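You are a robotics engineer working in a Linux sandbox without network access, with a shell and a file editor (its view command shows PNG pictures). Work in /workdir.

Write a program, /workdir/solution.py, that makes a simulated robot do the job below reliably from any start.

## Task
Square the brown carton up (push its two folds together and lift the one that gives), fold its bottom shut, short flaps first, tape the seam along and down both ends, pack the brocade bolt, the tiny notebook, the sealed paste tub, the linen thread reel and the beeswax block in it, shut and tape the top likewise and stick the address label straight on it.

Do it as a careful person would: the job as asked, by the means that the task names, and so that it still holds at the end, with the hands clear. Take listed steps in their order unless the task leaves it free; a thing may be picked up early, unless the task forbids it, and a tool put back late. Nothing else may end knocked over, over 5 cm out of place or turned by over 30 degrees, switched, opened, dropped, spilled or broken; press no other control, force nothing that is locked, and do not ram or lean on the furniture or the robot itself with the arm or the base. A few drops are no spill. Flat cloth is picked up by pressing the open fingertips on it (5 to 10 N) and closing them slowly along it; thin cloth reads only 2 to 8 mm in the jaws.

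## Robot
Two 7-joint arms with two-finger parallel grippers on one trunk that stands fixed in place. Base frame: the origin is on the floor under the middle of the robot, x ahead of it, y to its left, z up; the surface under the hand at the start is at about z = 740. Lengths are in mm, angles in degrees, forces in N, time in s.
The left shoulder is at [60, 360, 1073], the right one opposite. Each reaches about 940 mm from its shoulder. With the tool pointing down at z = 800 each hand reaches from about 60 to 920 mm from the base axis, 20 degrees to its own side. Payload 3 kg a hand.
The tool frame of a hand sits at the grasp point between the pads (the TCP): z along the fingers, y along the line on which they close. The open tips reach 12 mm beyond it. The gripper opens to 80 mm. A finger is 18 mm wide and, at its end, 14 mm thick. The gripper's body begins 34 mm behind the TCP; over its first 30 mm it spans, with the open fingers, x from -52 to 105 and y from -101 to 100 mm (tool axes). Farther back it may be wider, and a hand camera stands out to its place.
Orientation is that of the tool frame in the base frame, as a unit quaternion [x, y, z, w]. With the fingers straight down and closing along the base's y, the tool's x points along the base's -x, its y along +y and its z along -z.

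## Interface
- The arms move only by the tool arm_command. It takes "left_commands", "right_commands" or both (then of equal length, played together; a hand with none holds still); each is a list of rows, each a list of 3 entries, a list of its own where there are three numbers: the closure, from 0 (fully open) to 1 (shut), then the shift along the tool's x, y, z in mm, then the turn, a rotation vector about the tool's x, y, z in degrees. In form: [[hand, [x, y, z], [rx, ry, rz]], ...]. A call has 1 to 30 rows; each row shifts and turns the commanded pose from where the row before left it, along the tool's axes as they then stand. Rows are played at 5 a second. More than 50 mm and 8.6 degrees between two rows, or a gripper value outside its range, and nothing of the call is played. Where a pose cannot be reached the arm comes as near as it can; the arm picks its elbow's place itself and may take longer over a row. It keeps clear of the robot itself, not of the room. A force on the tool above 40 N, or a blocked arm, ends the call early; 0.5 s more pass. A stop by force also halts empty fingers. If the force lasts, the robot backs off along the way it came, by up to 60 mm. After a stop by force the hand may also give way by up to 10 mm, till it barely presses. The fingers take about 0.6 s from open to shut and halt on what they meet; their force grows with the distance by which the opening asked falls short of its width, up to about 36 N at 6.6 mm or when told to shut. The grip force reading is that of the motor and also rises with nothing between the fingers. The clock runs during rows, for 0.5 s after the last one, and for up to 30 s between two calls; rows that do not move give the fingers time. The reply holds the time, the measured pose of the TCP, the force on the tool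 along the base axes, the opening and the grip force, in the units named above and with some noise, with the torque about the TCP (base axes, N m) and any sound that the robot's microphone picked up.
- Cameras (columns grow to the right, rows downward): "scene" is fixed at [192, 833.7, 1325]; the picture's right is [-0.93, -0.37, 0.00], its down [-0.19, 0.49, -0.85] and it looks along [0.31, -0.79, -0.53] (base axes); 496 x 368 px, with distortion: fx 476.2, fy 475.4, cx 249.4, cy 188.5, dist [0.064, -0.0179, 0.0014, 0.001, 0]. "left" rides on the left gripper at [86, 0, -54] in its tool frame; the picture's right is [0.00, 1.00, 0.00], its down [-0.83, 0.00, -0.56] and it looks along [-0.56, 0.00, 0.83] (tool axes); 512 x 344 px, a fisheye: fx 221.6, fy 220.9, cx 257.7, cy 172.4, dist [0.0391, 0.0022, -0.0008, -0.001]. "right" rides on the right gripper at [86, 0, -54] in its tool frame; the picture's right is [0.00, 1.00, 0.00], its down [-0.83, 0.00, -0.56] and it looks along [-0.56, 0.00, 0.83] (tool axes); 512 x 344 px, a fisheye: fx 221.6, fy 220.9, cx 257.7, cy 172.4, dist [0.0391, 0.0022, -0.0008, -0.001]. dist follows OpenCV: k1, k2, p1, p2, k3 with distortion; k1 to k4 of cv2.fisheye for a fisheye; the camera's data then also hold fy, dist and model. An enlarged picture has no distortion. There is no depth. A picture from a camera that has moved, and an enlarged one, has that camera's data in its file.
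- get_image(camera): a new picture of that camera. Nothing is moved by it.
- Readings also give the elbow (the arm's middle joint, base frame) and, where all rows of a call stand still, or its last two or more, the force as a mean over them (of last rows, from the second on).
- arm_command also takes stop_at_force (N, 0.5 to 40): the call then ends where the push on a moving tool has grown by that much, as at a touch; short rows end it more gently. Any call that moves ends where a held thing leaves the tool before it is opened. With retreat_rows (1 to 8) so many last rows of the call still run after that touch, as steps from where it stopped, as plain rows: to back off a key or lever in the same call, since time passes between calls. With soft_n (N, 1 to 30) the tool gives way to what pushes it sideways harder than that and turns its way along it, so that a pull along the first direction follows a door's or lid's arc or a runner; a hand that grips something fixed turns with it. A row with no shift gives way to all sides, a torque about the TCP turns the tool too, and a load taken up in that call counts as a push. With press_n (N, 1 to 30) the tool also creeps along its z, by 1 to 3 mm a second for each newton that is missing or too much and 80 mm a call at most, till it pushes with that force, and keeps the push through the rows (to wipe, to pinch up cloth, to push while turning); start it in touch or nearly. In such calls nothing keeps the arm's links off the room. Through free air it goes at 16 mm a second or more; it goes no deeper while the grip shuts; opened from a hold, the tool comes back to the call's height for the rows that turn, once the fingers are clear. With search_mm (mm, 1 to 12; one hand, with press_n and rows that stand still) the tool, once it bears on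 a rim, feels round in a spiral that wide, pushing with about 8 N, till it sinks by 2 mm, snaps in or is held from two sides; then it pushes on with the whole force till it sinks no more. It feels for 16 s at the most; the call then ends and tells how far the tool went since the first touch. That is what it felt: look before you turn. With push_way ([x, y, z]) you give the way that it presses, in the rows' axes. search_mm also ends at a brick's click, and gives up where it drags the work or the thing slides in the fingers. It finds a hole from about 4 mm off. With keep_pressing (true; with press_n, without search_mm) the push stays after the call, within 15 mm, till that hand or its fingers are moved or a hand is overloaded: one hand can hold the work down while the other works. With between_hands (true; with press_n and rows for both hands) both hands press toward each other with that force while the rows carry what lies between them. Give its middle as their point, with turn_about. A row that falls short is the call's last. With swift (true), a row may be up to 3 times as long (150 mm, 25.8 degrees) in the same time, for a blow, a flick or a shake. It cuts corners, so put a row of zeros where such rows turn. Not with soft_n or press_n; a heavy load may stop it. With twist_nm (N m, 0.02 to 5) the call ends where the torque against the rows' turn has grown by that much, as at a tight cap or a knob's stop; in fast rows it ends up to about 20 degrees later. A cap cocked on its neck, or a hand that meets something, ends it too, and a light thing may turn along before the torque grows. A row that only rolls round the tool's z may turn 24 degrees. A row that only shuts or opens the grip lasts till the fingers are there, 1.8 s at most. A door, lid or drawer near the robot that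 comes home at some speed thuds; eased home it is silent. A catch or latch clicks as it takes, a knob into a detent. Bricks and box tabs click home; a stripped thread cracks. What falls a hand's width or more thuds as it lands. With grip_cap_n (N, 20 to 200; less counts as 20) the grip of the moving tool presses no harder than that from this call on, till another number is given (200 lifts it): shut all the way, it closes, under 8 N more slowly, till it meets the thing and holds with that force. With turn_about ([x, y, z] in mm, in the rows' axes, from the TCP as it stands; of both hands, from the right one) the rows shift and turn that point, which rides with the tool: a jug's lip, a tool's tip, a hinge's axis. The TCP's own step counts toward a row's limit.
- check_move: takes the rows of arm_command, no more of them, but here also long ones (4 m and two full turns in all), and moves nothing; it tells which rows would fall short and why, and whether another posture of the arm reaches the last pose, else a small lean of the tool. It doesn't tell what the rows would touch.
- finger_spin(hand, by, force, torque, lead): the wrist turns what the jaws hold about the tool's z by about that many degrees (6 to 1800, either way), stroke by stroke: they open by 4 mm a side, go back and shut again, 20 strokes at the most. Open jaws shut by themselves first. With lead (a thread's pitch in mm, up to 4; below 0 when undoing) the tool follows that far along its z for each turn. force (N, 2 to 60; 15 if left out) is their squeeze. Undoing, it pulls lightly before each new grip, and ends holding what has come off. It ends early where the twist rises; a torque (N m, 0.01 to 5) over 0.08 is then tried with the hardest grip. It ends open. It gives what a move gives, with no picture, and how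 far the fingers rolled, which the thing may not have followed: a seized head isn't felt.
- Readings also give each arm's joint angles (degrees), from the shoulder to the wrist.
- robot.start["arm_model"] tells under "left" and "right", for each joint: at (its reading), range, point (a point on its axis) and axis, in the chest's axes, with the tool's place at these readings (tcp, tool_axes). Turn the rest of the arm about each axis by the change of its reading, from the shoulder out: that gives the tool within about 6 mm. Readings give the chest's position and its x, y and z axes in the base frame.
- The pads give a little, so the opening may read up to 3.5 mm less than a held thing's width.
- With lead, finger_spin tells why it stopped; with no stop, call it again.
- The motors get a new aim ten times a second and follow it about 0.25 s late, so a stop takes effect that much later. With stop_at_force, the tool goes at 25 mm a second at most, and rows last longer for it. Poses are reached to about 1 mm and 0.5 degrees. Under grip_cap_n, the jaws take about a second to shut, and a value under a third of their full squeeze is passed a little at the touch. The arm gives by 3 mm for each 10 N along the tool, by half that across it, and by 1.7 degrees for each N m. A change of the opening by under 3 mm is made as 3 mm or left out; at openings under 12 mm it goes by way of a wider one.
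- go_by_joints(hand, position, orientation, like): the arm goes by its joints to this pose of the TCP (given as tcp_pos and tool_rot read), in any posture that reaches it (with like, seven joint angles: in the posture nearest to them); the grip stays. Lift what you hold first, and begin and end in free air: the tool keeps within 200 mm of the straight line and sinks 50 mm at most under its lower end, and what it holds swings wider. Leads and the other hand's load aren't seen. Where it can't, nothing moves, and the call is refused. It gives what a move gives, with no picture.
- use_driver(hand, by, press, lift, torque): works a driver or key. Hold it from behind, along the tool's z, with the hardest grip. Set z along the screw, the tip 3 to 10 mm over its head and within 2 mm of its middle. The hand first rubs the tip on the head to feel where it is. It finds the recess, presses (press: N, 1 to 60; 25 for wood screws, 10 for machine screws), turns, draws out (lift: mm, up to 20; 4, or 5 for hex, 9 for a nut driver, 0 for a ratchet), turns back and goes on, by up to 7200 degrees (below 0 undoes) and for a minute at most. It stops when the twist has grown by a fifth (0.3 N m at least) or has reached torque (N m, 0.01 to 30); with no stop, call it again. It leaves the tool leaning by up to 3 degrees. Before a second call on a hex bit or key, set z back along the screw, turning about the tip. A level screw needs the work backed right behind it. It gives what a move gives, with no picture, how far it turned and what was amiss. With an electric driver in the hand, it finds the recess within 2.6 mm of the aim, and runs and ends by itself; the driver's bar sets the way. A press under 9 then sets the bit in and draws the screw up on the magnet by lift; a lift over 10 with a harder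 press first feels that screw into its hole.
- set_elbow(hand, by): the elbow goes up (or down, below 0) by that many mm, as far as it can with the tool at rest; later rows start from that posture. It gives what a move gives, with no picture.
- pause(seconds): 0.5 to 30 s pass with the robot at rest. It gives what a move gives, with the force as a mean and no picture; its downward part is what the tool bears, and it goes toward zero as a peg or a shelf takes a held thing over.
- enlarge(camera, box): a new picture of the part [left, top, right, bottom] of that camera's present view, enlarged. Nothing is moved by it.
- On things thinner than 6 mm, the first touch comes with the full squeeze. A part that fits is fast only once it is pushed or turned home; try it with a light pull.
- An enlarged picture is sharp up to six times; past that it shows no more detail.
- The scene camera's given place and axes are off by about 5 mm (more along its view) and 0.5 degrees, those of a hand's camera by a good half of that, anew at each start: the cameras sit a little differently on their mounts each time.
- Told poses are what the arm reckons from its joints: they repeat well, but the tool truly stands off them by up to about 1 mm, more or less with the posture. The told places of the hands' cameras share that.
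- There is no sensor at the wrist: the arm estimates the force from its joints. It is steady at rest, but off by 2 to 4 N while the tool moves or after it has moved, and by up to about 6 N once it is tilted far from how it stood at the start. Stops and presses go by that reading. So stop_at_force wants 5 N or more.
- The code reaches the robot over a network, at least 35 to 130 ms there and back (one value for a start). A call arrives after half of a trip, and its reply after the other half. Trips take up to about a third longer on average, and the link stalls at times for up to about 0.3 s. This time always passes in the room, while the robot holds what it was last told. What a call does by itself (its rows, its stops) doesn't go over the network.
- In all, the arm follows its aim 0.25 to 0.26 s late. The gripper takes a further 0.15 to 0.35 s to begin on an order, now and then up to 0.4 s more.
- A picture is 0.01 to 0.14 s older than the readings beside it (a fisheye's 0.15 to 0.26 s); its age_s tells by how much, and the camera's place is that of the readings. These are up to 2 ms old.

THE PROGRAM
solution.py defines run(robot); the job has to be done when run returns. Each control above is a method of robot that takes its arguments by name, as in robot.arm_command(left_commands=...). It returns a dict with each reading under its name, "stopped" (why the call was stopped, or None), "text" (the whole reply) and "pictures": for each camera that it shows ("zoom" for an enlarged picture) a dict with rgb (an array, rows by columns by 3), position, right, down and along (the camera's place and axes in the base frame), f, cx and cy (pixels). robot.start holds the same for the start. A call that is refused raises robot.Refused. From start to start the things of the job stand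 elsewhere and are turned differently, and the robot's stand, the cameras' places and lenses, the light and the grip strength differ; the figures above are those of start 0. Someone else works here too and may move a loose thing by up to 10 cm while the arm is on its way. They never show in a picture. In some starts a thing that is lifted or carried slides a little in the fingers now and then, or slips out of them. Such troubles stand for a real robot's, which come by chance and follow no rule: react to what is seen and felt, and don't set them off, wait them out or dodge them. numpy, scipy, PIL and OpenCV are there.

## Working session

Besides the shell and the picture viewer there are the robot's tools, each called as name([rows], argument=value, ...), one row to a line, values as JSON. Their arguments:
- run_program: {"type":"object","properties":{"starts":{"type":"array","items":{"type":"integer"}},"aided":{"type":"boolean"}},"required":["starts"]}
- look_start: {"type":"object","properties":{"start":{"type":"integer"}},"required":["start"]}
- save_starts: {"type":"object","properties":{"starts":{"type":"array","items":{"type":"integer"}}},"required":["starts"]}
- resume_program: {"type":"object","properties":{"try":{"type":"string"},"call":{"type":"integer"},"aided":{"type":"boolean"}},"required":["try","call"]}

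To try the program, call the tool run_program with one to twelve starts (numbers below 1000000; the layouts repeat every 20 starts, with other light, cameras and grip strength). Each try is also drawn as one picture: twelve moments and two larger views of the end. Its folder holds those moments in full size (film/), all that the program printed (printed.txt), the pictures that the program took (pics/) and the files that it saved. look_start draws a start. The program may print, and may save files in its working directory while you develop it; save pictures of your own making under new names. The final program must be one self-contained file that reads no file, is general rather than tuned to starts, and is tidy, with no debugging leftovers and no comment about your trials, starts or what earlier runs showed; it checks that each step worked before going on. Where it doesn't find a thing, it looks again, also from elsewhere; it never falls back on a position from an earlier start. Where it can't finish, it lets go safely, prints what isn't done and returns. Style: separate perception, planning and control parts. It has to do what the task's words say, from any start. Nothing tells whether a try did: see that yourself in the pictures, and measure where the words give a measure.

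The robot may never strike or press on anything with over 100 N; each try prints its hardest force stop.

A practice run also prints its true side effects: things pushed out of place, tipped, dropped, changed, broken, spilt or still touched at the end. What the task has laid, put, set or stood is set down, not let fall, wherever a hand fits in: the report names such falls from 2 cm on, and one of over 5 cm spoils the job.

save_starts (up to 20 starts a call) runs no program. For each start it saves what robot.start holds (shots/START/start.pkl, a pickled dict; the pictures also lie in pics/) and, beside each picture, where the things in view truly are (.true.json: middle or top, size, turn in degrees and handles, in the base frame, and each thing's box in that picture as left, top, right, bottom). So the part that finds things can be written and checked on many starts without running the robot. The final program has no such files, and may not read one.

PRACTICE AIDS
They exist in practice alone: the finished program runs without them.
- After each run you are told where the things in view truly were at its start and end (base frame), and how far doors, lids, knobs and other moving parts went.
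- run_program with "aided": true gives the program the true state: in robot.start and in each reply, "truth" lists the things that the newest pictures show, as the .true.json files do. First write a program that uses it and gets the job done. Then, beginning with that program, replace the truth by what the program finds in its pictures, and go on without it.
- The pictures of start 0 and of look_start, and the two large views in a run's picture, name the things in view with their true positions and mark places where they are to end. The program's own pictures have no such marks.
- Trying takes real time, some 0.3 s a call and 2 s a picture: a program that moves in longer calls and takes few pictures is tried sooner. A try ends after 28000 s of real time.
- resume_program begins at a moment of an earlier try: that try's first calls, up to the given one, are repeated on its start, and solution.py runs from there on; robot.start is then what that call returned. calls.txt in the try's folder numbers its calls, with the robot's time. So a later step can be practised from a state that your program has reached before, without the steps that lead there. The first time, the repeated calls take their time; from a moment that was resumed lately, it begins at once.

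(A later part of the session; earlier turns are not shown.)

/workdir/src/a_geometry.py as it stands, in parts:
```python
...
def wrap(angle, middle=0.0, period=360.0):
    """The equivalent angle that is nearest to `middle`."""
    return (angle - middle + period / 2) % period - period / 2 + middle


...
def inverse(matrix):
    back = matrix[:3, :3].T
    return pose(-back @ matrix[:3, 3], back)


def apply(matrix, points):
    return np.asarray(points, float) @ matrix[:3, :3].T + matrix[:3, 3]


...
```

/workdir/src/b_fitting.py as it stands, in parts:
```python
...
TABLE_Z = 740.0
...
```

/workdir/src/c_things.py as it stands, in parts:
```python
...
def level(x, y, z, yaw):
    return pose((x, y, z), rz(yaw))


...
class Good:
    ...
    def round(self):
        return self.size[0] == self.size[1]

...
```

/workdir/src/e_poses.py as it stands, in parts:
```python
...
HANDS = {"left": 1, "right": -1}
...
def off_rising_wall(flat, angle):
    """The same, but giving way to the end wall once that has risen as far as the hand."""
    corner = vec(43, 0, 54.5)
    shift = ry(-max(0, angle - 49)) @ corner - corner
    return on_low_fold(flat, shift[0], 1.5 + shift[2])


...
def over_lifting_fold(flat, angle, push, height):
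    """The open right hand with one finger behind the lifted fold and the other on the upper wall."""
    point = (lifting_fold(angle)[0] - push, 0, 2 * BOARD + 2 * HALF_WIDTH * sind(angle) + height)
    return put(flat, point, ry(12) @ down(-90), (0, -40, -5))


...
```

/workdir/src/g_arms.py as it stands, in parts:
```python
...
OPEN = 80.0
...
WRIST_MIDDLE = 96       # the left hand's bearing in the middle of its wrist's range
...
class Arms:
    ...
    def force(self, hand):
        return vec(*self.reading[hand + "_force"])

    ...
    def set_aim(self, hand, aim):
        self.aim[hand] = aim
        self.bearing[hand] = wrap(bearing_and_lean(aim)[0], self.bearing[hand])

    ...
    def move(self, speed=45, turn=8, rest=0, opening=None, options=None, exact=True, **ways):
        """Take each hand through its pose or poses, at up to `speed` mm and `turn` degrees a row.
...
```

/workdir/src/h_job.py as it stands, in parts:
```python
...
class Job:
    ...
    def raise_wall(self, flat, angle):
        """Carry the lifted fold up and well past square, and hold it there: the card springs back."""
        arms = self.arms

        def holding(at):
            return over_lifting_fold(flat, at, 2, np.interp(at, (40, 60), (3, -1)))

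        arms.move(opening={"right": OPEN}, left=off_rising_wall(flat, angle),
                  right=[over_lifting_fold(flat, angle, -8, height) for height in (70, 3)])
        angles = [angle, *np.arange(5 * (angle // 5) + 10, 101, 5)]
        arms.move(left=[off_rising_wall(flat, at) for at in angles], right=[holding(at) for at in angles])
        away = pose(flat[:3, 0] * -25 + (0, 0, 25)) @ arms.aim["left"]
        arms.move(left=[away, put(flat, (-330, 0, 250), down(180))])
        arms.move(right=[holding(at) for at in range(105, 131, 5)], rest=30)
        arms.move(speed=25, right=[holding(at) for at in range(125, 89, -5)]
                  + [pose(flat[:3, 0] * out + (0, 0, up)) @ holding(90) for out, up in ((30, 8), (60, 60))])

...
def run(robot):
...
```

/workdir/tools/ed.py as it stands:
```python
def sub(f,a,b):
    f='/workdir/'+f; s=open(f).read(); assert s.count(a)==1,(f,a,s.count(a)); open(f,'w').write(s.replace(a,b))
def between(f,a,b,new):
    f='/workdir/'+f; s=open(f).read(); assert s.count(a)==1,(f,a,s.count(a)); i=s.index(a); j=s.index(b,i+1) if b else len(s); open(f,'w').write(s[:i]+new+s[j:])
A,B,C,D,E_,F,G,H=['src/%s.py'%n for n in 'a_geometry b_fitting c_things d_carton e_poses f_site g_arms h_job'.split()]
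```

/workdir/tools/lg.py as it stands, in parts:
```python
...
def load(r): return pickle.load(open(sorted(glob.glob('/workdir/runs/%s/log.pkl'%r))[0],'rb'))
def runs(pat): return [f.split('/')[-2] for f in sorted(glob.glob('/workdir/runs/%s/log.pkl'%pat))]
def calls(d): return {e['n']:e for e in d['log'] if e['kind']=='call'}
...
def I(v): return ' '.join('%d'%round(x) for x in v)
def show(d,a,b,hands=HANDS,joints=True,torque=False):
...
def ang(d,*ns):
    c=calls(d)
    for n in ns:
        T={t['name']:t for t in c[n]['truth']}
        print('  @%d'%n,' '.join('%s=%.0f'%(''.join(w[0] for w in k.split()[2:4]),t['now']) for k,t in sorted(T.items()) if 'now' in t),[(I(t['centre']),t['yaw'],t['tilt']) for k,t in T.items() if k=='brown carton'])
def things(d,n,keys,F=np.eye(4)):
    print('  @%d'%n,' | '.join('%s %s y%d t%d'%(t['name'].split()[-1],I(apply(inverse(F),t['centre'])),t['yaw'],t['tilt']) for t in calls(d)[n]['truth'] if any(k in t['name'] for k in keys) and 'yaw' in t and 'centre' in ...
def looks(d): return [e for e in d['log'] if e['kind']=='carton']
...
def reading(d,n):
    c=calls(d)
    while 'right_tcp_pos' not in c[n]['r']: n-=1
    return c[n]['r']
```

```bash
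cd /workdir && cat tools/lg.py && cat build.py && cat dev/harness.py && ls runs
```

```text
"""log tools: exec(open('tools/lg.py').read()) or python3 tools/lg.py RUN FIRST LAST"""
import sys,pickle,glob,time
exec(''.join(open(f).read() for f in sorted(glob.glob('/workdir/src/*.py'))))
exec(open('/workdir/dev/truth.py').read())
_v=open('/workdir/tools/vis.py').read(); exec(_v[_v.index('def draw'):_v.index('def surveys')])
def load(r): return pickle.load(open(sorted(glob.glob('/workdir/runs/%s/log.pkl'%r))[0],'rb'))
def runs(pat): return [f.split('/')[-2] for f in sorted(glob.glob('/workdir/runs/%s/log.pkl'%pat))]
def calls(d): return {e['n']:e for e in d['log'] if e['kind']=='call'}
def picture(d,n):
    p=dict(list(calls(d)[n]['pics'].values())[0]); p['rgb']=cv2.imdecode(np.frombuffer(p['rgb'],np.uint8),1); return p
def views_of(d,e): return [View(dict(picture(d,n),opening=reading(d,n)[h+'_opening']),t,g) for n,h,t,g in e['views']]
def hiding_of(e): return [(s,f) for f in e['hands'] for s in HAND_SHAPES]
def P(r,h): return pose(r[h+'_tcp_pos'],Rotation.from_quat(r[h+'_tool_rot']).as_matrix())
def I(v): return ' '.join('%d'%round(x) for x in v)
def show(d,a,b,hands=HANDS,joints=True,torque=False):
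    for e in d['log']:
        if not a<=e['n']<=b: continue
        if e['kind']=='say': print('   ',e['text'])
        if e['kind']=='call' and e['name'] not in('get_image','enlarge'):
            r=e['r']; o='#%d t%.0f'%(e['n'],r['clock'])
            for h in hands:
                if h+'_commands' not in e['rows'] and e['name']=='arm_command': continue
                o+=' |%s %s'%(h[0].upper(),I(r[h+'_tcp_pos']))
                if h in e.get('aim',{}): o+=' e(%s;%.0f)'%(I(P(r,h)[:3,3]-e['aim'][h][:3,3]),gap(P(r,h),e['aim'][h])[1])
                o+=' F(%s) o%.1f'%(I(r[h+'_force']),r[h+'_opening'])
                if torque: o+=' M(%.2f %.2f %.2f)'%tuple(r[h+'_torque'])
                if joints: o+=' q[%s]'%I(r[h+'_joint angles'])
            print(o,' / '.join(e['heard'])[:110])
def pics(d,ns,cols=3,s=1):
    sheet([cv2.resize(picture(d,n)['rgb'],None,fx=s,fy=s,interpolation=cv2.INTER_AREA if s<1 else cv2.INTER_CUBIC) for n in ns],cols,tags=ns)
if __name__=='__main__' and len(sys.argv)>3 and sys.argv[0].endswith('lg.py'):
    f=''.join(sys.argv[4:]); show(load(sys.argv[1]),int(sys.argv[2]),int(sys.argv[3]),[h for h in HANDS if h[0] in f] or HANDS,'q' in f,'m' in f)
def ang(d,*ns):
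    c=calls(d)
    for n in ns:
        T={t['name']:t for t in c[n]['truth']}
        print('  @%d'%n,' '.join('%s=%.0f'%(''.join(w[0] for w in k.split()[2:4]),t['now']) for k,t in sorted(T.items()) if 'now' in t),[(I(t['centre']),t['yaw'],t['tilt']) for k,t in T.items() if k=='brown carton'])
def things(d,n,keys,F=np.eye(4)):
    print('  @%d'%n,' | '.join('%s %s y%d t%d'%(t['name'].split()[-1],I(apply(inverse(F),t['centre'])),t['yaw'],t['tilt']) for t in calls(d)[n]['truth'] if any(k in t['name'] for k in keys) and 'yaw' in t and 'centre' in t))
def looks(d): return [e for e in d['log'] if e['kind']=='carton']
def state(d,i):
    return pickle.loads(d['states'][i][1])
def reading(d,n):
    c=calls(d)
    while 'right_tcp_pos' not in c[n]['r']: n-=1
    return c[n]['r']
#!/usr/bin/env python3
"""./build.py final | [nocheat] [noextra] [only=N] [resume=RUNDIR:STEP] [x=dev/exp.py]"""
import sys,glob,pickle,base64,zlib
a=sys.argv[1:]; o=dict(x.split('=') for x in a if '=' in x)
src=''.join(open(f).read() for f in sorted(glob.glob('/workdir/src/*.py')))
if 'final' not in a:
    h=open('/workdir/dev/harness.py').read(); R=None
    if 'resume' in o:
        d,i=o['resume'].split(':'); d=glob.glob('/workdir/runs/'+d+'*')[0]; n,b=pickle.load(open(d+'/log.pkl','rb'))['states'][int(i)]
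        R=(n,int(i),base64.b85encode(zlib.compress(b)).decode()); print('resume',d.split('/')[-1],'call',n)
    h=h.replace('CHEAT=True; RESUME=None; ONLY=None; EXTRA=True#OPT','CHEAT=%r; RESUME=%r; ONLY=%s; EXTRA=%r'%('nocheat' not in a,R,o.get('only'),'noextra' not in a))
    src+=open('/workdir/dev/truth.py').read()+h+(open(o['x']).read() if 'x' in o else '')
compile(src,'solution.py','exec'); open('/workdir/solution.py','w').write(src)
# ---- dev harness ----
import pickle,time,traceback,base64,zlib
CHEAT=True; RESUME=None; ONLY=None; EXTRA=True#OPT
LOG=[]; STATES={}
class Spy:
    def __init__(s,r,n): s.r=r; s.Refused=r.Refused; s.start=r.start; s.n=n; s.truth={}; s.note(r.start)
    def note(s,r):
        tr=r.get('truth') or []
        if isinstance(tr,dict): tr=tr.get('things',tr)
        for t in tr: s.truth[t['name']]=dict(t,n=s.n)
        return tr
    def __getattr__(s,name):
        def f(**k):
            s.n+=1; r=getattr(s.r,name)(**k); tr=s.note(r)
            e=dict(kind='call',n=s.n,name=name,truth=tr,opts={a:b for a,b in k.items() if 'commands' not in a},rows={a:len(b) for a,b in k.items() if 'commands' in a},
                   r={a:b for a,b in r.items() if a not in('pictures','truth','text')},heard=[l for l in r['text'].split('\n') if l.strip() and (l.split(':')[0] not in r or l.startswith('heard')) and not l.startswith('truth')])
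            e['pics']={c:dict(p,rgb=cv2.imencode('.png',np.asarray(p['rgb'],np.uint8))[1].tobytes()) for c,p in (r.get('pictures') or {}).items()}
            for p in (r.get('pictures') or {}).values(): p['n']=s.n
            LOG.append(e); return r
        return f
    def fresh(s,n): return [t for t in s.truth.values() if t['n']>=n]
_play=Arms.play
def play(s,rows,*a):
    try: return _play(s,rows,*a)
    finally:
        if LOG and LOG[-1]['kind']=='call': LOG[-1]['aim']={h:p[-1] for h,p in rows.items()}
Arms.play=play
_views=Eyes.views
def views(s,shots):
    vs=_views(s,shots)
    for v,(h,p) in zip(vs,shots): v.src=(p.get('n'),h,s.trims.get(h),s.gains[h])
    return vs
Eyes.views=views
def say(*a): print('  #%d'%SPY.n,*a); LOG.append(dict(kind='say',n=SPY.n,text=' '.join(map(str,a))))
_follow=follow_carton
def follow_carton(vs,guesses,hiding=(),**k):
    t0=time.process_time(); c,f=_follow(vs,guesses,hiding,**k); dt=time.process_time()-t0
    tc=true_carton(SPY.fresh(min(v.src[0] for v in vs)),guesses) if SPY.truth else None
    LOG.append(dict(kind='carton',n=SPY.n,views=[v.src for v in vs],guesses=[vars(g) for g in guesses],hands=[f_ for _,f_ in hiding[::len(HAND_SHAPES)]],got=vars(c),support=f.support,count=f.count,dt=dt,true=tc and (tc[0],vars(tc[1]),tc[2])))
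    if tc:
        d=np.zeros(8); d[tc[2]]=(c.values-tc[1].values)[tc[2]]
        bad=c.stance!=tc[1].stance or f.support<=.47 or np.abs(d[:2]).max()>3 or abs(d[2])>1.5 or abs(d[3])>3 or np.abs(d[4:]).max()>12
        if tc[0]>4: say('carton in no known state, rms %.0f'%tc[0])
        elif bad:
            if not CHEAT: say('carton off',np.round(d).astype(int),'%.2f'%f.support)
            if CHEAT: return tc[1],Fit(tc[1].values,1,200)
    return c,f
def _spied(fn,name_of,dyaw_of,per):
    def g(vs,*a,**k):
        t0=time.process_time(); F=fn(vs,*a,**k); dt=time.process_time()-t0; name=name_of(a); t=SPY.truth.get(name)
        if t and t['n']<min(v.src[0] for v in vs): t=None
        LOG.append(dict(kind='thing',n=SPY.n,name=name,views=[v.src for v in vs],args=[x.name if isinstance(x,Good) else list(x) if hasattr(x,'mapping') else x for x in a],got=F,true=t,dt=dt))
        if t:
            T_=tframe(t,dyaw_of(name)); rd='tub' in name or 'reel' in name
            e=None if F is None else np.append(F[:3,3]-T_[:3,3],0 if rd else wrap(yaw_of(F)-yaw_of(T_),0,per))
            if e is None or np.abs(e).max()>4.5:
                if len(vs)==1: say(name,'off',e if e is None else np.round(e).astype(int))
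                if CHEAT: return level(*t['centre'],wrap(yaw_of(T_),0,per))
        return F
    return g
find_gun=_spied(find_gun,lambda a:'red tape gun',lambda n:0,360)
find_label=_spied(find_label,lambda a:'address label',lambda n:90,180)
find_good=_spied(find_good,lambda a:a[0].name,lambda n:0 if 'wax' in n else 90,180)
_fh=follow_handle
def follow_handle(vs,gun):
    F=_fh(vs,gun); t=SPY.truth.get('red tape gun')
    LOG.append(dict(kind='handle',n=SPY.n,views=[v.src for v in vs],guess=gun,got=F,true=t if t and t['n']>=vs[0].src[0] else None))
    if F is None or max(gap(F,gun))>2.5: say('handle',None if F is None else np.append(apply(inverse(gun)@F,HANDLE_GRIP)-HANDLE_GRIP,to_rotvec((inverse(gun)@F)[:3,:3])))
    return F
_fl=follow_held_label
def follow_held_label(vs,pinch,hiding):
    r=_fl(vs,pinch,hiding); LOG.append(dict(kind='held',n=SPY.n,views=[v.src for v in vs],pinch=pinch,hands=[f_ for _,f_ in hiding[::len(HAND_SHAPES)]],got=r)); say('label slip',r)
    return r
_fg=follow_good
def follow_good(vs,good,frame,*a):
    F=_fg(vs,good,frame,*a); t=SPY.truth.get(good.name)
    if t and t['n']>=vs[0].src[0] and (F is None or norm(F[:3,3]-t['centre'])>5): say('follow',good.name,None if F is None else F[:3,3]-t['centre'])
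    return F
_tc=tape_cover
def tape_cover(vs,c):
    r=_tc(vs,c); LOG.append(dict(kind='tape',n=SPY.n,views=[v.src for v in vs],carton=vars(c),got=r))
    if min(r)<1: say('tape cover',r)
    return r
def dump(job):
    st={k:v for k,v in vars(job).items() if k not in('arms','eyes')}
    def plain(v):
        if isinstance(v,(Carton,Room,Table)): return ('@',type(v).__name__,{k:plain(x) for k,x in vars(v).items()})
        return [plain(x) for x in v] if isinstance(v,list) else v
    return pickle.dumps(dict(job={k:plain(v) for k,v in st.items()},arms={k:v for k,v in vars(job.arms).items() if k not in('robot','reading')},eyes={k:v for k,v in vars(job.eyes).items() if k!='arms'}))
def undump(job,b):
    def full(v):
        if isinstance(v,tuple) and v and isinstance(v[0],str) and v[0]=='@': return globals()[v[1]](**{k:full(x) for k,x in v[2].items()})
        return [full(x) for x in v] if isinstance(v,list) else v
    d=pickle.loads(b); vars(job).update({k:full(v) for k,v in d['job'].items()}); vars(job.arms).update(d['arms']); vars(job.eyes).update(d['eyes'])
    if job.gun is None and job.room: job.gun=job.room.gun
def scene_zoom(job,P,half):
    if not hasattr(SPY.r,'get_image'): return
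    c=SPY.__dict__.get('cam') or SPY.__dict__.setdefault('cam',job.arms.call('get_image',camera='scene')['pictures']['scene'])
    u,v=View(dict(c,model=None)).project(P); r=half*c['f']/norm(P-c['position'])
    job.arms.call('enlarge',camera='scene',box=[int(max(0,u-r)),int(max(0,v-r*.75)),int(min(496,u+r)),int(min(368,v+r*.75))])
def save(): pickle.dump(dict(log=LOG,states=STATES),open('log.pkl','wb'))
_withdraw=Job.withdraw
def withdraw(s):
    LOG.append(dict(kind='say',n=SPY.n,text='withdraw')); print('   (call %d)'%SPY.n)
    if EXTRA: s.arms.call('get_image',camera='scene')
    _withdraw(s)
Job.withdraw=withdraw
def run(robot):
    global SPY
    SPY=Spy(robot,RESUME[0] if RESUME else 0); job=Job(SPY); t0=time.time(); first=0; marks=[]
    if RESUME: first=RESUME[1]; undump(job,zlib.decompress(base64.b85decode(RESUME[2])))
    try:
        if 'experiment' in globals(): experiment(job); return
        for i,(name,step) in list(enumerate(job.steps()))[first:ONLY]:
            STATES[i]=(SPY.n,dump(job)); LOG.append(dict(kind='say',n=SPY.n,text='STEP %d %s'%(i,name)))
            tr=job.attempt(name,step); ok=tr is None or isinstance(tr,Blemish)
            if EXTRA and ('tape' in name or 'label' in name or 'reel' in name): scene_zoom(job,job.guesses[0].middle,190)
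            save()
            if not ok: print('FAILED step',i,name); break
        else: STATES[i+1]=(SPY.n,dump(job)); print('all steps done')
    except Exception: print(traceback.format_exc()[-700:])
    finally: save(); print('clock %.0f real %.0f'%(job.arms.reading['clock'],time.time()-t0))
002_start8
003_start0
004_start8
005_start8
006_start8
007_start8
008_start8
009_start13
009_start3
009_start8
010_start3
010_start8
011_start0
011_start8
012_start0
012_start8
013_start17
013_start8
014_start8
015_start28
015_start8
016_start28
016_start8
017_start28
017_start8
018_start28
018_start8
019_start28
020_start48
020_start68
020_start8
021_start68
022_start68
023_start28
023_start8
024_start8
025_start68
026_start68
027_start48
027_start8
028_start8
029_start8
030_start8
031_start8
032_start8
033_start8
034_start8
035_start8
036_start8
037_start8
038_start8
039_start8
040_start8
041_start8
042_start8
043_start8
044_start8
045_start8
046_start8
047_start8
048_start8
049_start8
050_start10
050_start9
051_start100
051_start101
051_start102
051_start104
051_start105
051_start106
051_start109
051_start112
051_start114
051_start116
051_start117
051_start119
052_start109
053_start0
053_start11
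053_start14
053_start3
053_start8
053_start9
054_start14
055_start8
056_start1
056_start12
056_start14
056_start4
056_start7
056_start9
057_start14
058_start10
058_start13
058_start15
058_start18
059_start14
060_start14
061_start14
062_start10
062_start13
062_start16
062_start2
062_start4
062_start5
062_start6
062_start9
063_start10
063_start15
063_start16
063_start17
063_start18
063_start19
063_start2
063_start5
063_start6
063_start9
```

```bash
cd /workdir && cat > /tmp/t1.py <<'E'
exec(open('/workdir/tools/lg.py').read())
for r in runs('06[23]*')+runs('056*'):
    d=load(r); 
    if 1 not in d['states'] or 2 not in d['states']: continue
    a,b=d['states'][1][0],d['states'][2][0]
    c=calls(d)
    rows=[(n,e) for n,e in c.items() if a<n<=b and e['name']=='arm_command']
    # the raising call: both hands, right open
    for n,e in rows:
        if len(e['rows'])==2 and e['r']['right_opening']>70 and e['r']['right_tcp_pos'][2]>830 and e['r']['right_tcp_pos'][2]<930 and e['r']['left_tcp_pos'][2]<830:
            print(r,n,e['rows'],I(e['r']['left_force']),'|',I(e['r']['right_force']),e['r']['stopped'],[h for h in e['heard'] if 'force' in h][:1])
E
python3 /tmp/t1.py; python3 tools/lg.py 063_start15 28 42
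```

```text
062_start10 25 {'left_commands': 19, 'right_commands': 19} -6 13 -1 | 4 -12 6 None []
062_start13 25 {'left_commands': 19, 'right_commands': 19} 4 14 0 | -6 -13 9 None []
062_start16 46 {'left_commands': 19, 'right_commands': 19} -1 13 0 | 0 -11 6 None []
062_start2 25 {'left_commands': 19, 'right_commands': 19} 1 11 -1 | 0 -14 6 None []
062_start4 34 {'left_commands': 19, 'right_commands': 19} -1 14 -1 | 2 -13 10 None []
062_start5 34 {'left_commands': 19, 'right_commands': 19} -6 13 4 | 6 -11 8 None []
062_start6 34 {'left_commands': 19, 'right_commands': 19} 1 16 7 | -4 -13 12 None []
062_start9 34 {'left_commands': 19, 'right_commands': 19} 0 12 0 | -1 -10 8 None []
063_start10 34 {'left_commands': 19, 'right_commands': 19} -2 4 1 | 1 -2 1 stopped in row 10 (left hand): the force on the tool passed its limit at 40 N (the readings are from after the stop); the commanded pose is now the measured one []
063_start10 56 {'left_commands': 19, 'right_commands': 19} -4 14 0 | 1 -12 8 None []
063_start15 34 {'left_commands': 19, 'right_commands': 19} 0 2 0 | 1 -1 0 stopped in row 10 (left hand): the force on the tool passed its limit at 40 N (the readings are from after the stop); the commanded pose is now the measured one []
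063_start15 43 {'left_commands': 20, 'right_commands': 20} 0 14 0 | -5 -14 4 None []
063_start16 46 {'left_commands': 19, 'right_commands': 19} -1 13 0 | -1 -12 5 None []
063_start17 46 {'left_commands': 19, 'right_commands': 19} -1 14 -1 | -1 -12 6 None []
063_start18 25 {'left_commands': 19, 'right_commands': 19} 2 15 2 | -3 -14 9 None []
063_start19 34 {'left_commands': 19, 'right_commands': 19} 3 15 2 | -5 -13 8 None []
063_start2 25 {'left_commands': 19, 'right_commands': 19} 0 13 -1 | -2 -15 8 None []
063_start5 34 {'left_commands': 19, 'right_commands': 19} -7 13 4 | 6 -12 7 None []
063_start6 34 {'left_commands': 19, 'right_commands': 19} 0 17 6 | -4 -14 12 None []
063_start9 34 {'left_commands': 19, 'right_commands': 19} 0 8 -2 | -2 -12 6 None []
056_start1 25 {'left_commands': 19, 'right_commands': 19} -6 13 5 | 4 -12 7 None []
056_start12 25 {'left_commands': 19, 'right_commands': 19} 5 12 -1 | -2 -12 6 None []
056_start14 25 {'left_commands': 19, 'right_commands': 19} 5 14 7 | -12 -7 32 None []
056_start7 25 {'left_commands': 19, 'right_commands': 19} -3 16 5 | -2 -12 10 None []
056_start9 25 {'left_commands': 19, 'right_commands': 19} -2 12 5 | 0 -9 8 None []
#30 t58 |L 555 197 753 e(0 0 0;0) F(0 1 1) o0.0 |R 526 -196 758 e(0 -1 0;0) F(-3 0 0) o0.0 
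#31 t62 |L 555 196 753 e(1 6 0;1) F(1 11 2) o0.0 |R 529 -163 845 e(0 -4 1;0) F(-3 -9 5) o0.0 
#32 t64 |L 554 194 753 e(0 0 0;0) F(0 1 1) o0.0 |R 526 -198 784 e(0 0 1;0) F(-1 0 0) o0.0 
#33 t68 |L 554 194 753 e(0 0 0;0) F(0 0 1) o0.0 |R 530 -149 786 e(0 0 0;0) F(-1 0 -2) o79.9 
#34 t70 |L 555 200 754 e(-4 -52 -13;0) F(0 2 0) o0.0 |R 535 -93 868 e(-8 -124 -28;1) F(1 -1 0) o79.9 
    withdraw
#36 t73 |R 534 -99 1059 e(0 1 -1;0) F(-1 1 -2) o79.9 
#37 t77 |L 554 199 1060 e(-2 -1 0;0) F(0 0 1) o0.0 
#38 t80 |L 645 210 1142 e(-2 -2 1;0) F(0 -2 0) o0.0 |R 444 -78 1141 e(0 1 0;0) F(-2 1 -2) o79.9 
#41 t86 |L 556 188 904 e(-1 0 0;0) F(-1 0 2) o0.0 |R 533 -155 927 e(0 1 0;0) F(0 0 1) o79.9 
#42 t88 |L 556 188 754 e(-1 0 0;0) F(0 0 1) o0.0 |R 533 -156 780 e(0 0 0;0) F(0 0 -1) o79.9 
```

```bash
cd /workdir && cat src/f_site.py && cat > /tmp/t1.py <<'E'
exec(open('/workdir/tools/lg.py').read())
for r in ('063_start15','063_start10'):
    d=load(r); c=calls(d)
    L=[e for e in looks(d) if e['n']<30][-1]; print(L['n'],np.round(L['got']['values'],1),np.round(L['true'][1]['values'],1))
    ang(d,29,30,31,32,33,34,35)
    print(c[34]['heard'], c[34]['r']['clock']-c[33]['r']['clock'], c[34]['r']['left_joint angles'],c[34]['r']['right_joint angles'])
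E
python3 /tmp/t1.py
```

```text
# =============================================================================
# Planning: where the carton is to stand, and how to take each good
# =============================================================================

HAND_HULL = np.array(
    [(x, y, z) for x in (-26, 26) for y in (-101, -50, 0, 50, 101) for z in (-34, -108)]
    + [(x, y, z) for x, z in ((96, -47), (108, -65), (-52, -44), (-52, -80)) for y in (-16, 16)]
    + [(50 * cosd(a), 50 * sind(a), z) for a in range(0, 360, 60) for z in (-150, -200, -250)])
GUN_HULL = np.array([(x, y, z) for z in (-29, 29) for x, y in (
    (-153, -29), (-153, -7), (-19, 9), (-3, 47), (35, 63), (73, 47), (89, 9), (153, -50))])


@dataclass
class Room:
    """What stands around the carton."""
    table: Table
    goods_board: np.ndarray
    gun: np.ndarray

    def clearance(self, points):
        """The least distance of the points from the leaflet, the boards, their loads and the robot's column."""
        x, y, z = points[:, 0], points[:, 1], points[:, 2] - TABLE_Z
        least = np.minimum((self.table.open_to(y) - x) * cosd(24) + z * sind(24), np.hypot(x, y) - 55)
        half_x, half_y = GOODS_BOARD_HALF
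        for frame, solids in ((self.goods_board, ((oblong(half_x, half_y), 6), (oblong(half_x - 18, half_y - 18), 44))),
                              (self.gun, ((oblong(170, 145, 1, -75.5), 6), (oblong(65, 11, -88, -18), 50),
                                          (oblong(35, 26, 120, -36), 64), (disc(54, 35, 9), 64),
                                          (oblong(72, 59, 12, -154), 82)))):
            local = apply(inverse(frame), points)
            for outline, top in solids:
                beside, above = outline(local[:, 0], local[:, 1]), z - top
                inside = np.minimum(np.maximum(beside, above), 0)
                least = np.minimum(least, np.hypot(np.maximum(beside, 0), np.maximum(above, 0)) + inside)
        return float(least.min())


FOOTPRINT = np.array([(OUTER_LENGTH * a, OUTER_WIDTH * b, 0) for a in np.linspace(-1, 1, 9)
                      for b in np.linspace(-1, 1, 5) if abs(a) == 1 or abs(b) == 1])


FLAT_OUTLINE = np.array([(75 + 185 * a, 126 * b, -20) for a in np.linspace(-1, 1, 15) for b in np.linspace(-1, 1, 11)
                         if abs(a) == 1 or abs(b) == 1])


def squaring_points():
    """Groups of points, in the flat carton's frame, that the fingers and hands pass to square it and take it up."""
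    flat = pose()
    fingers = np.array([(x, y, -20) for x in (-140, -120, 270, 290) for y in (-14, 0, 14)])
    left = [off_rising_wall(flat, angle) for angle in (0, 60, 100)]
    right = [on_lifting_fold(flat, 2, -8), *(over_lifting_fold(flat, angle, -8, 0) for angle in (13, 40))]
    for side, hands in ((1, left), (-1, right)):
        hands += [STAND_UP.hand(side, STAND_UP.carton(flat, 0), push) for push in (0, -28)]
    return fingers, *(np.vstack([apply(hand, HAND_HULL) for hand in hands]) for hands in (left, right))


def choose_flat(room, flat):
    """Where to slide the flat carton for the hands to have room at its folds; None if it has that where it lies."""
    groups = squaring_points()
    innermost = STAND_UP.hand(1, STAND_UP.carton(pose(), 0), -50, 100)

    def cramp(place):
        gaps = [room.clearance(apply(place, points)) for points in groups]
        gaps.append(apply(place, groups[0])[:, 0].min() - room.table.front - 55)
        gaps.append((overreach("left", place @ innermost) + FOLDED_ARM) / 2)
        return sum((max(0, 12 - gap) / 2) ** 2 for gap in gaps)

    def rubbing(place):
        gaps = [room.clearance(apply(blend(flat, place, share), FLAT_OUTLINE)) for share in (0.3, 0.6, 1)]
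        return sum((max(0, least - gap) / 2) ** 2 for gap, least in zip(gaps, (0, 2, 5)))

    if cramp(flat) < 16:
        return None
    shifts = range(-105, 106, 15)
    trials = [(math.hypot(x, y) / 15 + abs(turn) / 4 + abs(yaw_of(flat) + turn + 90) / 10,
               pose((x, y, 0)) @ flat @ pose((75, 0, 0), rz(turn)) @ pose((-75, 0, 0)))
              for x in shifts for y in shifts for turn in range(-24, 25, 8)]
    best, least = None, cramp(flat) - 8
    for effort, place in sorted(trials, key=lambda trial: trial[0]):
        cost = effort + cramp(place) if effort < least else least
        if cost < least and cost + rubbing(place) < least:
            best, least = place, cost + rubbing(place)
    return best


def gun_points(gun):
    return np.vstack([apply(gun, GUN_HULL), apply(gun @ GUN_GRIP, HAND_HULL)])


def choose_far_pitch(room, site, middle, grip_force):
    """The gun's lean at the far end. A weak grip presses the roller on better at a steep one, if there is room."""
    def fits(pitch):
        guns = [taping(site, middle, *step, pitch) for step in BEHIND_CARTON]
        return all(overreach("right", gun @ GUN_GRIP) < 0 and room.clearance(gun_points(gun)) > 15 for gun in guns)

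    steepest = np.interp(grip_force, (25, 33), (41, FAR_PITCH))
    return next(filter(fits, np.arange(steepest, FAR_PITCH, -4)), FAR_PITCH)


def swept_points():
    """Groups of points, in the site's frame, that the carton, the hands and the gun will pass."""
    site = pose()
    rolls = [roll.hand(side, roll.carton(crosswise(site), share), push, rise)
             for roll in (TIP_OVER, SET_UPRIGHT) for side in (1, -1) for share in (0, 1)
             for push, rise in ((4, 0), (-28, 0), (-50, 20))]
    guns = [taping(site, UPRIGHT, x, -TAIL, pitch)
            for x, pitch in ((135, FAR_PITCH), (-130, NEAR_PITCH), (-140, CUT_PITCHES[-1]))]
    label = on_label(LABEL_ON_LID, 5, 18)
    return (FOOTPRINT, np.vstack([apply(hand, HAND_HULL) for hand in rolls]), apply(label, HAND_HULL),
            np.vstack([gun_points(gun) for gun in guns]))


def off_open_carton(site, hand):
    """How far the low parts of a hand stay from the upright carton with its long flaps spread."""
    points = apply(inverse(site) @ hand, HAND_HULL)
    points = points[points[:, 2] < UPRIGHT + LONG_HINGE + 40]
    return oblong(OUTER_LENGTH, OUTER_WIDTH + FLAP)(points[:, 0], points[:, 1]).min()


def choose_grip(stow, frame, site):
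    """The (hand, width, clearance) that keeps clear of the carton, suits the wrist and turns least."""
    def cost(option):
        hand, _, clearance = option
        bearing = wrap(yaw_of(hand), 100)
        return (max(0, 25 - clearance) * 10 + max(0, abs(bearing - 100) - 135) * 20
                + max(0, overreach("left", raised(hand, 40))) * 20 + abs(bearing - wrap(yaw_of(site @ stow.release), 100)))

    return min(((hand, width, off_open_carton(site, hand)) for hand, width in stow.grips(frame)), key=cost)


def choose_site(room, goods):
    """The site where both arms reach all they must and there is the most room."""
    groups = swept_points()

    def cost(site):
        x, y = site[:2, 3]
        gaps = [room.clearance(apply(site, points)) for points in groups]
        gaps += [choose_grip(stow, goods[stow.good.name], site)[2] for stow in STOWAGES if stow.good.name in goods]
        return (((x - 510) / 25) ** 2 + ((y - 80) / 25) ** 2 + (max(0, room.table.front + 135 - x) / 8) ** 2
                + sum((max(0, 20 - gap) / 3) ** 2 for gap in gaps))

    nearest = max(440, room.table.front + 100)
    return min((level(x, y, TABLE_Z, np.interp(x, (440, 480, 525, 580), (4, 0, 0, -10)))
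                for x in np.arange(nearest, max(601, nearest + 1), 8)
                for y in np.arange(np.interp(x, (440, 490, 540, 600), (45, 0, -30, 40)), 171, 8)), key=cost)


def choose_stand(room, site):
    """Where the carton is first stood, crosswise, before it is turned onto its site."""
    def cost(stand):
        shift = norm(stand[:2, 3] - site[:2, 3])
        return shift / 10 + max(0, 20 - room.clearance(apply(stand, FOOTPRINT)))

    return min((level(site[0, 3], site[1, 3] + dy, TABLE_Z, -90) for dy in range(-100, 101, 10)), key=cost)


29 [546.   75.2 -94.2   2.3   0.    0.    0.    0. ] [546.1  77.  -94.1   2.4   0.    0.    0.    0. ]
  @29 bw=178 lb=0 lt=0 lw=2 rb=-0 rt=-0 rw=2 [('546 77 742', -94.0, 0)]
  @30 bw=178 ft=0 lb=0 lt=0 lw=2 rb=-0 rt=-0 rw=2 [('546 77 742', -94.0, 0)]
  @31 bb=0 bw=144 lb=0 lt=0 lw=36 rb=-0 rt=-0 rw=36 [('546 75 742', -94.0, 0)]
  @32 bw=170 ft=0 lb=0 lt=0 lw=10 rb=-0 rt=-0 rw=10 [('545 75 742', -94.0, 0)]
  @33 bb=0 bt=0 bw=170 lt=0 lw=10 rb=-0 rt=-0 rw=10 [('545 75 742', -94.0, 0)]
  @34 bb=0 bt=0 bw=131 lb=0 lw=49 rb=-0 rt=-0 rw=49 [('549 79 743', -95.0, 1)]
  @35 bb=0 bt=0 bw=131 lb=0 lw=49 rb=-0 rt=-0 rw=49 [('549 79 743', -95.0, 1)]
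[] 2.5 [-7.4, 34.3, 21.2, 128.7, -32.6, 22.2, -52.8] [32.3, 16.8, -3.3, 132.0, 23.5, 26.7, 12.8]
29 [443.9  74.8 -77.4   2.2   0.    0.    0.    0. ] [444.2  73.4 -77.4   2.4   0.    0.    0.    0. ]
  @29 bw=178 lb=0 lt=0 lw=2 rb=-0 rt=-0 rw=2 [('444 73 742', -77.0, 0)]
  @30 bb=0 bw=178 lb=0 lt=0 lw=2 rb=-0 rt=-0 rw=2 [('444 73 742', -77.0, 0)]
  @31 bt=0 bw=141 lb=0 lt=0 lw=39 rb=-0 rt=-0 rw=39 [('444 74 742', -77.0, 0)]
  @32 bw=169 fb=0 lb=0 lt=0 lw=11 rb=-0 rt=-0 rw=11 [('444 75 742', -77.0, 0)]
  @33 bb=0 bt=0 bw=169 lb=0 lw=11 rb=-0 rt=-0 rw=11 [('444 75 742', -77.0, 0)]
  @34 bt=0 bw=131 lb=0 lt=0 lw=49 rb=-0 rt=-0 rw=49 [('444 77 743', -77.0, 1)]
  @35 bb=0 bt=0 bw=131 fb=0 lb=0 lt=0 lw=49 rb=-0 rt=-0 rw=49 [('447 78 743', -78.0, 1)]
[] 2.5 [-5.2, 24.4, 19.6, 150.1, -49.0, 10.6, -15.9] [38.9, 12.1, -6.9, 138.7, 26.8, 28.1, -3.7]
```

```bash
cd /workdir && cat >> tools/lg.py <<'E'
def mkexp(run,step,n,body,extra=''):
    """dev/exp.py for resuming RUN at call n with the job state of STEP; aims as logged"""
    import subprocess
    d=load(run); c=calls(d); aims={}
    for k in sorted(c):
        if k<=n: aims.update(c[k].get('aim',{}))
    r=reading(d,n)
    src='AIMS=%r\nASKED=%r\n'%({h:a.tolist() for h,a in aims.items()},{h:(0 if r[h+'_opening']<2 else round(r[h+'_opening'])) for h in HANDS})+extra+'''
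def experiment(job):
    arms=job.arms; SPY.n=%d
    for h in HANDS: arms.set_aim(h,np.array(AIMS[h])); arms.bearing[h]=wrap(arms.bearing[h],HANDS[h]*WRIST_MIDDLE)
    arms.asked.update(ASKED)
'''%n+''.join('    '+l+'\n' for l in body.strip('\n').split('\n'))
    open('/workdir/dev/exp.py','w').write(src)
    print(subprocess.run(['/workdir/build.py','nocheat','resume=%s:%d'%(run,step),'x=/workdir/dev/exp.py'],capture_output=True,text=True),'-> use call',n)
E
cat > /tmp/t1.py <<'E'
exec(open('/workdir/tools/lg.py').read())
mkexp('063_start15',1,33,'''
flat=level(546.0,75.2,TABLE_Z,-94.2)
holding=lambda at: over_lifting_fold(flat, at, 2, np.interp(at, (40, 60), (3, -1)))
def rep(at):
    t=SPY.truth; c=t['brown carton']
    print(at,[round(v['now']) for k,v in t.items() if 'left wall' in k and 'now' in v][:1],np.round(apply(inverse(flat),c['centre']),1),c['tilt'],np.round(flat[:3,:3].T@arms.force('left')),np.round(flat[:3,:3].T@arms.force('right')))
arms.move(left=[off_rising_wall(flat, at) for at in (20,25,30,35,40)], right=[holding(at) for at in (20,25,30,35,40)],rest=2); rep(40)
for at in (44,47,50,52,54,56,58,60,63,66,70,75,80,85):
    arms.move(left=off_rising_wall(flat, at), right=holding(at),rest=2); rep(at)
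''')
E
python3 /tmp/t1.py
```

```text
CompletedProcess(args=['/workdir/build.py', 'nocheat', 'resume=063_start15:1', 'x=/workdir/dev/exp.py'], returncode=0, stdout='resume 063_start15 call 17\n', stderr='') -> use call 33
```

resume_program(try="063_start15", call=33, aided=true)

```text
start 15: the program ran to its end; ended at 88 s after 15 calls; force stops 0; side effects: kit carton right is still touched; kit carton back is still touched; kit carton left is still touched; picture: runs/064_start15/film.png
truly, at the start (base frame, mm): brown carton middle [541.0, 62.0, 742.0], turned -100.0 degrees; brocade bolt middle [517.0, 339.0, 758.0], turned 98.0 degrees; brown carton inside top [497.0, 70.0, 818.0], turned -100.0 degrees; tiny notebook middle [463.0, 429.0, 755.0], turned 92.0 degrees; sealed paste tub middle [568.0, 440.0, 765.0], turned 96.0 degrees; linen thread reel middle [672.0, 455.0, 765.0], turned 96.0 degrees; beeswax block middle [656.0, 358.0, 756.0], turned 104.0 degrees; address label middle [579.0, -456.0, 821.0], turned -99.0 degrees; brown carton back wall middle [514.0, -85.0, 751.0], turned to 178.0 degrees (shut 90.0, open 0.0); goods board middle [578.0, 390.0, 743.0], turned 96.0 degrees; brown carton back top flap middle [602.0, -101.0, 751.0], turned to 0.0 degrees (shut 90.0, open 0.0); brown carton back bottom flap middle [427.0, -69.0, 751.0], turned to 0.0 degrees (shut 90.0, open 0.0); brown carton left wall middle [547.0, 97.0, 748.0], turned to 2.0 degrees (shut 90.0, open 0.0); brown carton front top flap middle [628.0, 46.0, 742.0], turned to 0.0 degrees (shut 90.0, open 0.0); brown carton right bottom flap middle [424.0, -104.0, 744.0], turned to -0.0 degrees (shut 90.0, open 0.0); brown carton front bottom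 flap middle [454.0, 78.0, 742.0], turned to 0.0 degrees (shut 90.0, open 0.0)
truly, at the end (base frame, mm): brown carton middle [548.0, 98.0, 742.0], turned -94.0 degrees; brocade bolt middle [517.0, 339.0, 758.0], turned 98.0 degrees; brown carton inside top [504.0, 101.0, 818.0], turned -94.0 degrees; tiny notebook middle [463.0, 429.0, 755.0], turned 92.0 degrees; sealed paste tub middle [568.0, 440.0, 765.0], turned 96.0 degrees; linen thread reel middle [672.0, 455.0, 765.0], turned 96.0 degrees; beeswax block middle [656.0, 358.0, 756.0], turned 104.0 degrees; address label middle [579.0, -456.0, 821.0], turned -99.0 degrees; brown carton left wall middle [555.0, 190.0, 816.0], turned to 74.5 degrees (shut 90.0, open 0.0); brown carton back wall middle [546.0, 58.0, 890.0], turned to 105.5 degrees (shut 90.0, open 0.0); brown carton right wall middle [539.0, -33.0, 816.0], turned to 74.5 degrees (shut 90.0, open 0.0); brown carton left top flap middle [639.0, 184.0, 816.0], turned to 0.0 degrees (shut 90.0, open 0.0); brown carton left bottom flap middle [470.0, 195.0, 816.0], turned to 0.0 degrees (shut 90.0, open 0.0); brown carton back bottom flap middle [457.0, 64.0, 890.0], turned to 0.0 degrees (shut 90.0, open 0.0); brown carton back top flap middle [634.0, 52.0, 890.0], turned to 0.0 degrees (shut 90.0, open 0.0); brown carton right bottom flap middle [455.0, -28.0, 815.0], turned to -0.0 degrees (shut 90.0, open 0.0)
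truly, parts that move: brown carton back wall turns from 90 (shut) to 0 (open) degrees: 178 at the start, 105.5 to 178 on the way, 105.5 at the end; brown carton back top flap turns from 90 (shut) to 0 (open) degrees: 0 at the start, 0 to 0 on the way, 0 at the end; brown carton back bottom flap turns from 90 (shut) to 0 (open) degrees: 0 at the start, 0 to 0 on the way, 0 at the end; brown carton left wall turns from 90 (shut) to 0 (open) degrees: 2 at the start, 2 to 74.5 on the way, 74.5 at the end; brown carton front top flap turns from 90 (shut) to 0 (open) degrees: 0 at the start, 0 to 0 on the way, 0 at the end; brown carton right bottom flap turns from 90 (shut) to 0 (open) degrees: -0 at the start, -0 to -0 on the way, -0 at the end; brown carton front bottom flap turns from 90 (shut) to 0 (open) degrees: 0 at the start, 0 to 0 on the way, 0 at the end; brown carton left bottom flap turns from 90 (shut) to 0 (open) degrees: 0 at the start, 0 to 0 on the way, 0 at the end
40 [36] [-3.8 -0.3  2. ] 0 [-11.  -0.   1.] [14. -4.  5.]
44 [40] [-3.8 -0.3  2. ] 0 [-12.  -1.   0.] [13. -2.  7.]
47 [43] [-3.8 -0.3  2. ] 0 [-12.  -1.   0.] [14. -3. 10.]
50 [46] [-4.8 -0.4  2. ] 0 [-11.   0.  -1.] [14. -1. 10.]
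52 [48] [-5.9  0.6  3. ] 1 [-10.   1.  -1.] [14. -1. 10.]
54 [50] [-7.9  0.4  4. ] 1 [-9.  1. -1.] [12.  1. 10.]
56 [51] [-9.8  0.3  4. ] 1 [-11.   0.  -0.] [14. -2.  7.]
58 [52] [-11.8   0.1   3. ] 1 [-9.  1. -1.] [12. -1.  8.]
60 [53] [-13.8  -0.    2. ] 0 [-5.  1.  4.] [10.  1.  8.]
63 [54] [-18.9   0.6   2. ] 0 [-8.  0.  4.] [10.  1.  4.]
66 [56] [-20.9   0.5   2. ] 0 [-6. -0.  6.] [11. -2. -0.]
70 [59] [-22.9   0.3   2. ] 0 [-8. -1.  9.] [14. -4.  4.]
75 [64] [-22.9   0.3   2. ] 0 [-8. -0. 11.] [13. -2.  9.]
80 [69] [-22.9   0.3   2. ] 0 [-10.  -1.  14.] [15. -4. 13.]
85 [74] [-22.9   0.3   2. ] 0 [-12.  -2.  14.] [18. -4. 19.]
clock 88 real 39
```

```bash
cd /workdir
cat > /tmp/t1.py <<'E'
exec(open('/workdir/tools/ed.py').read())
sub(H,'''        arms.move(opening={"right": OPEN}, left=off_rising_wall(flat, angle),
                  right=[over_lifting_fold(flat, angle, -8, height) for height in (70, 3)])
        angles = [angle, *np.arange(5 * (angle // 5) + 10, 101, 5)]
        arms.move(left=[off_rising_wall(flat, at) for at in angles], right=[holding(at) for at in angles])
''','''        arms.move(opening={"right": OPEN}, left=off_rising_wall(flat, angle),
                  right=over_lifting_fold(flat, angle, -8, 70))
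        arms.move(speed=15, right=over_lifting_fold(flat, angle, -8, 3))
        angles = [angle, *np.arange(5 * (angle // 5) + 10, 101, 5)]
        arms.move(speed=5, left=[off_rising_wall(flat, at) for at in angles], right=[holding(at) for at in angles])
''')
E
python3 /tmp/t1.py; cat > /tmp/t1.py <<'E'
exec(open('/workdir/tools/lg.py').read())
for r,n in (('063_start6',214),('063_start19',211),('063_start2',None)):
    d=load(r); c=calls(d)
    n0=d['states'][14][0]
    show(d,n0,n0+8,joints=False)
    L=[e for e in looks(d) if e['n']<=n0+3][-1]; print(L['n'],np.round(L['got']['values'],1),np.round(L['true'][1]['values'],1))
    S=level(*L['true'][1]['values'][:2],TABLE_Z,L['true'][1]['values'][2])
    if n: ang(d,n-1,n,n+1); print(c[n]['r']['stopped'][:40], [I(apply(inverse(S),c[n]['r'][h+'_tcp_pos'])) for h in HANDS])
    for k in range(n0-3,n0+3): 
        if any('bolt' in t['name'] for t in c[k]['truth']): things(d,k,['bolt','notebook','tub','reel','wax'],S); break
E
python3 /tmp/t1.py
```

```text
    STEP 14 fold its top shut
#204 t503 |L 623 64 906 e(0 -1 0;0) F(1 -3 0) o0.0 |R 338 50 907 e(0 1 1;0) F(-2 -1 1) o0.0 
#205 t505 |L 625 66 906 e(2 1 0;0) F(5 -1 -1) o79.0 |R 336 49 905 e(-2 0 -1;1) F(-6 -1 -1) o79.2 
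#206 t507 |L 616 65 818 e(-2 0 0;0) F(-6 -2 0) o80.1 |R 346 50 819 e(2 0 1;0) F(3 0 -1) o80.1 
#207 t513 |L 616 65 817 F(-5 -2 0) o80.1 |R 346 50 819 F(3 0 -1) o80.1 
#208 t515 |L 601 66 964 e(1 0 0;0) F(-1 -2 0) o79.9 |R 361 49 964 e(0 0 0;0) F(0 0 0) o80.1 
#209 t518 |L 584 204 1139 e(1 1 0;0) F(-1 -1 0) o79.9 |R 378 -89 1138 e(0 0 0;0) F(1 0 -1) o80.1 
198 [480.6  57.   -1.7  93.1 -89.    0.6 -89.4   0.4] [482.1  57.3  -1.3  92.1 -88.8   0.  -88.3   0. ]
  @213 bb=90 bt=6 bw=92 fb=90 ft=6 lt=94 lw=88 rt=93 rw=88 [('482 -19 792', 179.0, 90)]
  @214 bb=90 bt=89 bw=92 fb=90 ft=88 lt=94 lw=88 rt=93 rw=88 [('483 -19 792', 179.0, 90)]
  @215 bb=90 bt=89 bw=92 ft=88 lt=94 lw=88 rb=90 rt=93 rw=88 [('483 -19 792', 179.0, 90)]
stopped in row 13 (right hand): the forc ['-1 33 121', '-1 -33 122']
  @200 bolt 0 -16 20 y88 t0 | notebook 8 -16 41 y88 t0 | tub 1 44 23 y-23 t0 | reel -1 44 65 y-23 t0 | block 9 -16 60 y-2 t0
    STEP 14 fold its top shut
#201 t492 |L 598 105 906 e(0 0 0;0) F(2 0 0) o0.0 |R 315 83 906 e(1 0 0;0) F(0 0 1) o0.0 
#202 t493 |L 600 106 906 e(2 1 0;1) F(6 -1 -1) o79.2 |R 312 83 905 e(-2 0 -1;1) F(-5 0 -1) o78.9 
#203 t496 |L 592 105 817 e(-2 0 -1;0) F(-3 0 1) o79.9 |R 321 82 818 e(2 -1 0;0) F(7 0 -1) o79.9 
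#204 t502 |L 592 105 817 F(-3 -1 1) o79.9 |R 321 82 818 F(7 0 -1) o79.9 
#205 t504 |L 576 105 964 e(0 0 0;0) F(0 1 1) o79.9 |R 337 82 964 e(0 0 0;0) F(1 0 -1) o79.9 
#206 t508 |L 559 240 1138 e(1 0 0;0) F(0 0 2) o79.9 |R 355 -52 1138 e(1 1 0;0) F(0 1 -1) o79.9 
195 [456.3  93.9  -0.4  92.7 -88.9   0.  -89.6   0.5] [457.   95.4  -0.2  92.5 -88.7   0.  -88.7   0. ]
  @210 bb=90 bt=6 bw=92 fb=90 ft=7 lt=94 rt=94 rw=88 [('460 18 792', -180.0, 90)]
  @211 bb=90 bt=90 bw=92 fb=90 ft=86 lt=94 rt=94 rw=88 [('460 18 792', -180.0, 90)]
  @212 bb=90 bt=90 bw=92 ft=86 lt=94 lw=88 rt=94 rw=88 [('460 18 792', -180.0, 90)]
stopped in row 13 (left hand): the force ['-1 32 120', '-2 -31 123']
  @197 bolt 2 -18 19 y-90 t0 | notebook 11 -16 40 y-90 t0 | tub 1 43 23 y-106 t0 | reel -1 42 64 y-106 t0 | block 12 -16 59 y-90 t0
    STEP 14 fold its top shut
#193 t491 |L 634 101 906 e(0 0 0;0) F(-2 0 1) o0.0 |R 350 90 906 e(0 0 0;0) F(0 -1 2) o0.0 
#194 t493 |L 636 102 906 e(2 0 0;0) F(4 -1 -1) o79.1 |R 346 90 904 e(-3 0 -2;0) F(-5 -1 0) o79.1 
#195 t496 |L 627 101 817 e(-2 -1 -1;0) F(-6 -2 -1) o79.9 |R 356 90 818 e(1 0 0;0) F(5 -1 1) o79.9 
#196 t501 |L 627 101 817 F(-6 -2 -1) o79.9 |R 355 90 818 F(5 -1 1) o79.9 
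#197 t504 |L 611 103 964 e(0 0 0;0) F(0 -2 0) o79.9 |R 372 89 964 e(0 0 0;0) F(0 -1 1) o79.7 
#198 t507 |L 594 243 1139 e(0 1 0;0) F(0 -1 1) o79.9 |R 389 -50 1138 e(0 0 0;0) F(0 1 1) o79.7 
187 [491.7  95.8  -2.6  92.7 -90.2   1.  -90.1   0.4] [492.   96.1  -2.1  92.1 -89.2  -0.  -89.    0. ]
  @189 bolt 1 -17 19 y88 t0 | notebook 10 -16 40 y88 t0 | tub 0 44 23 y100 t0 | reel -1 43 65 y99 t0 | block 11 -16 59 y87 t0
```

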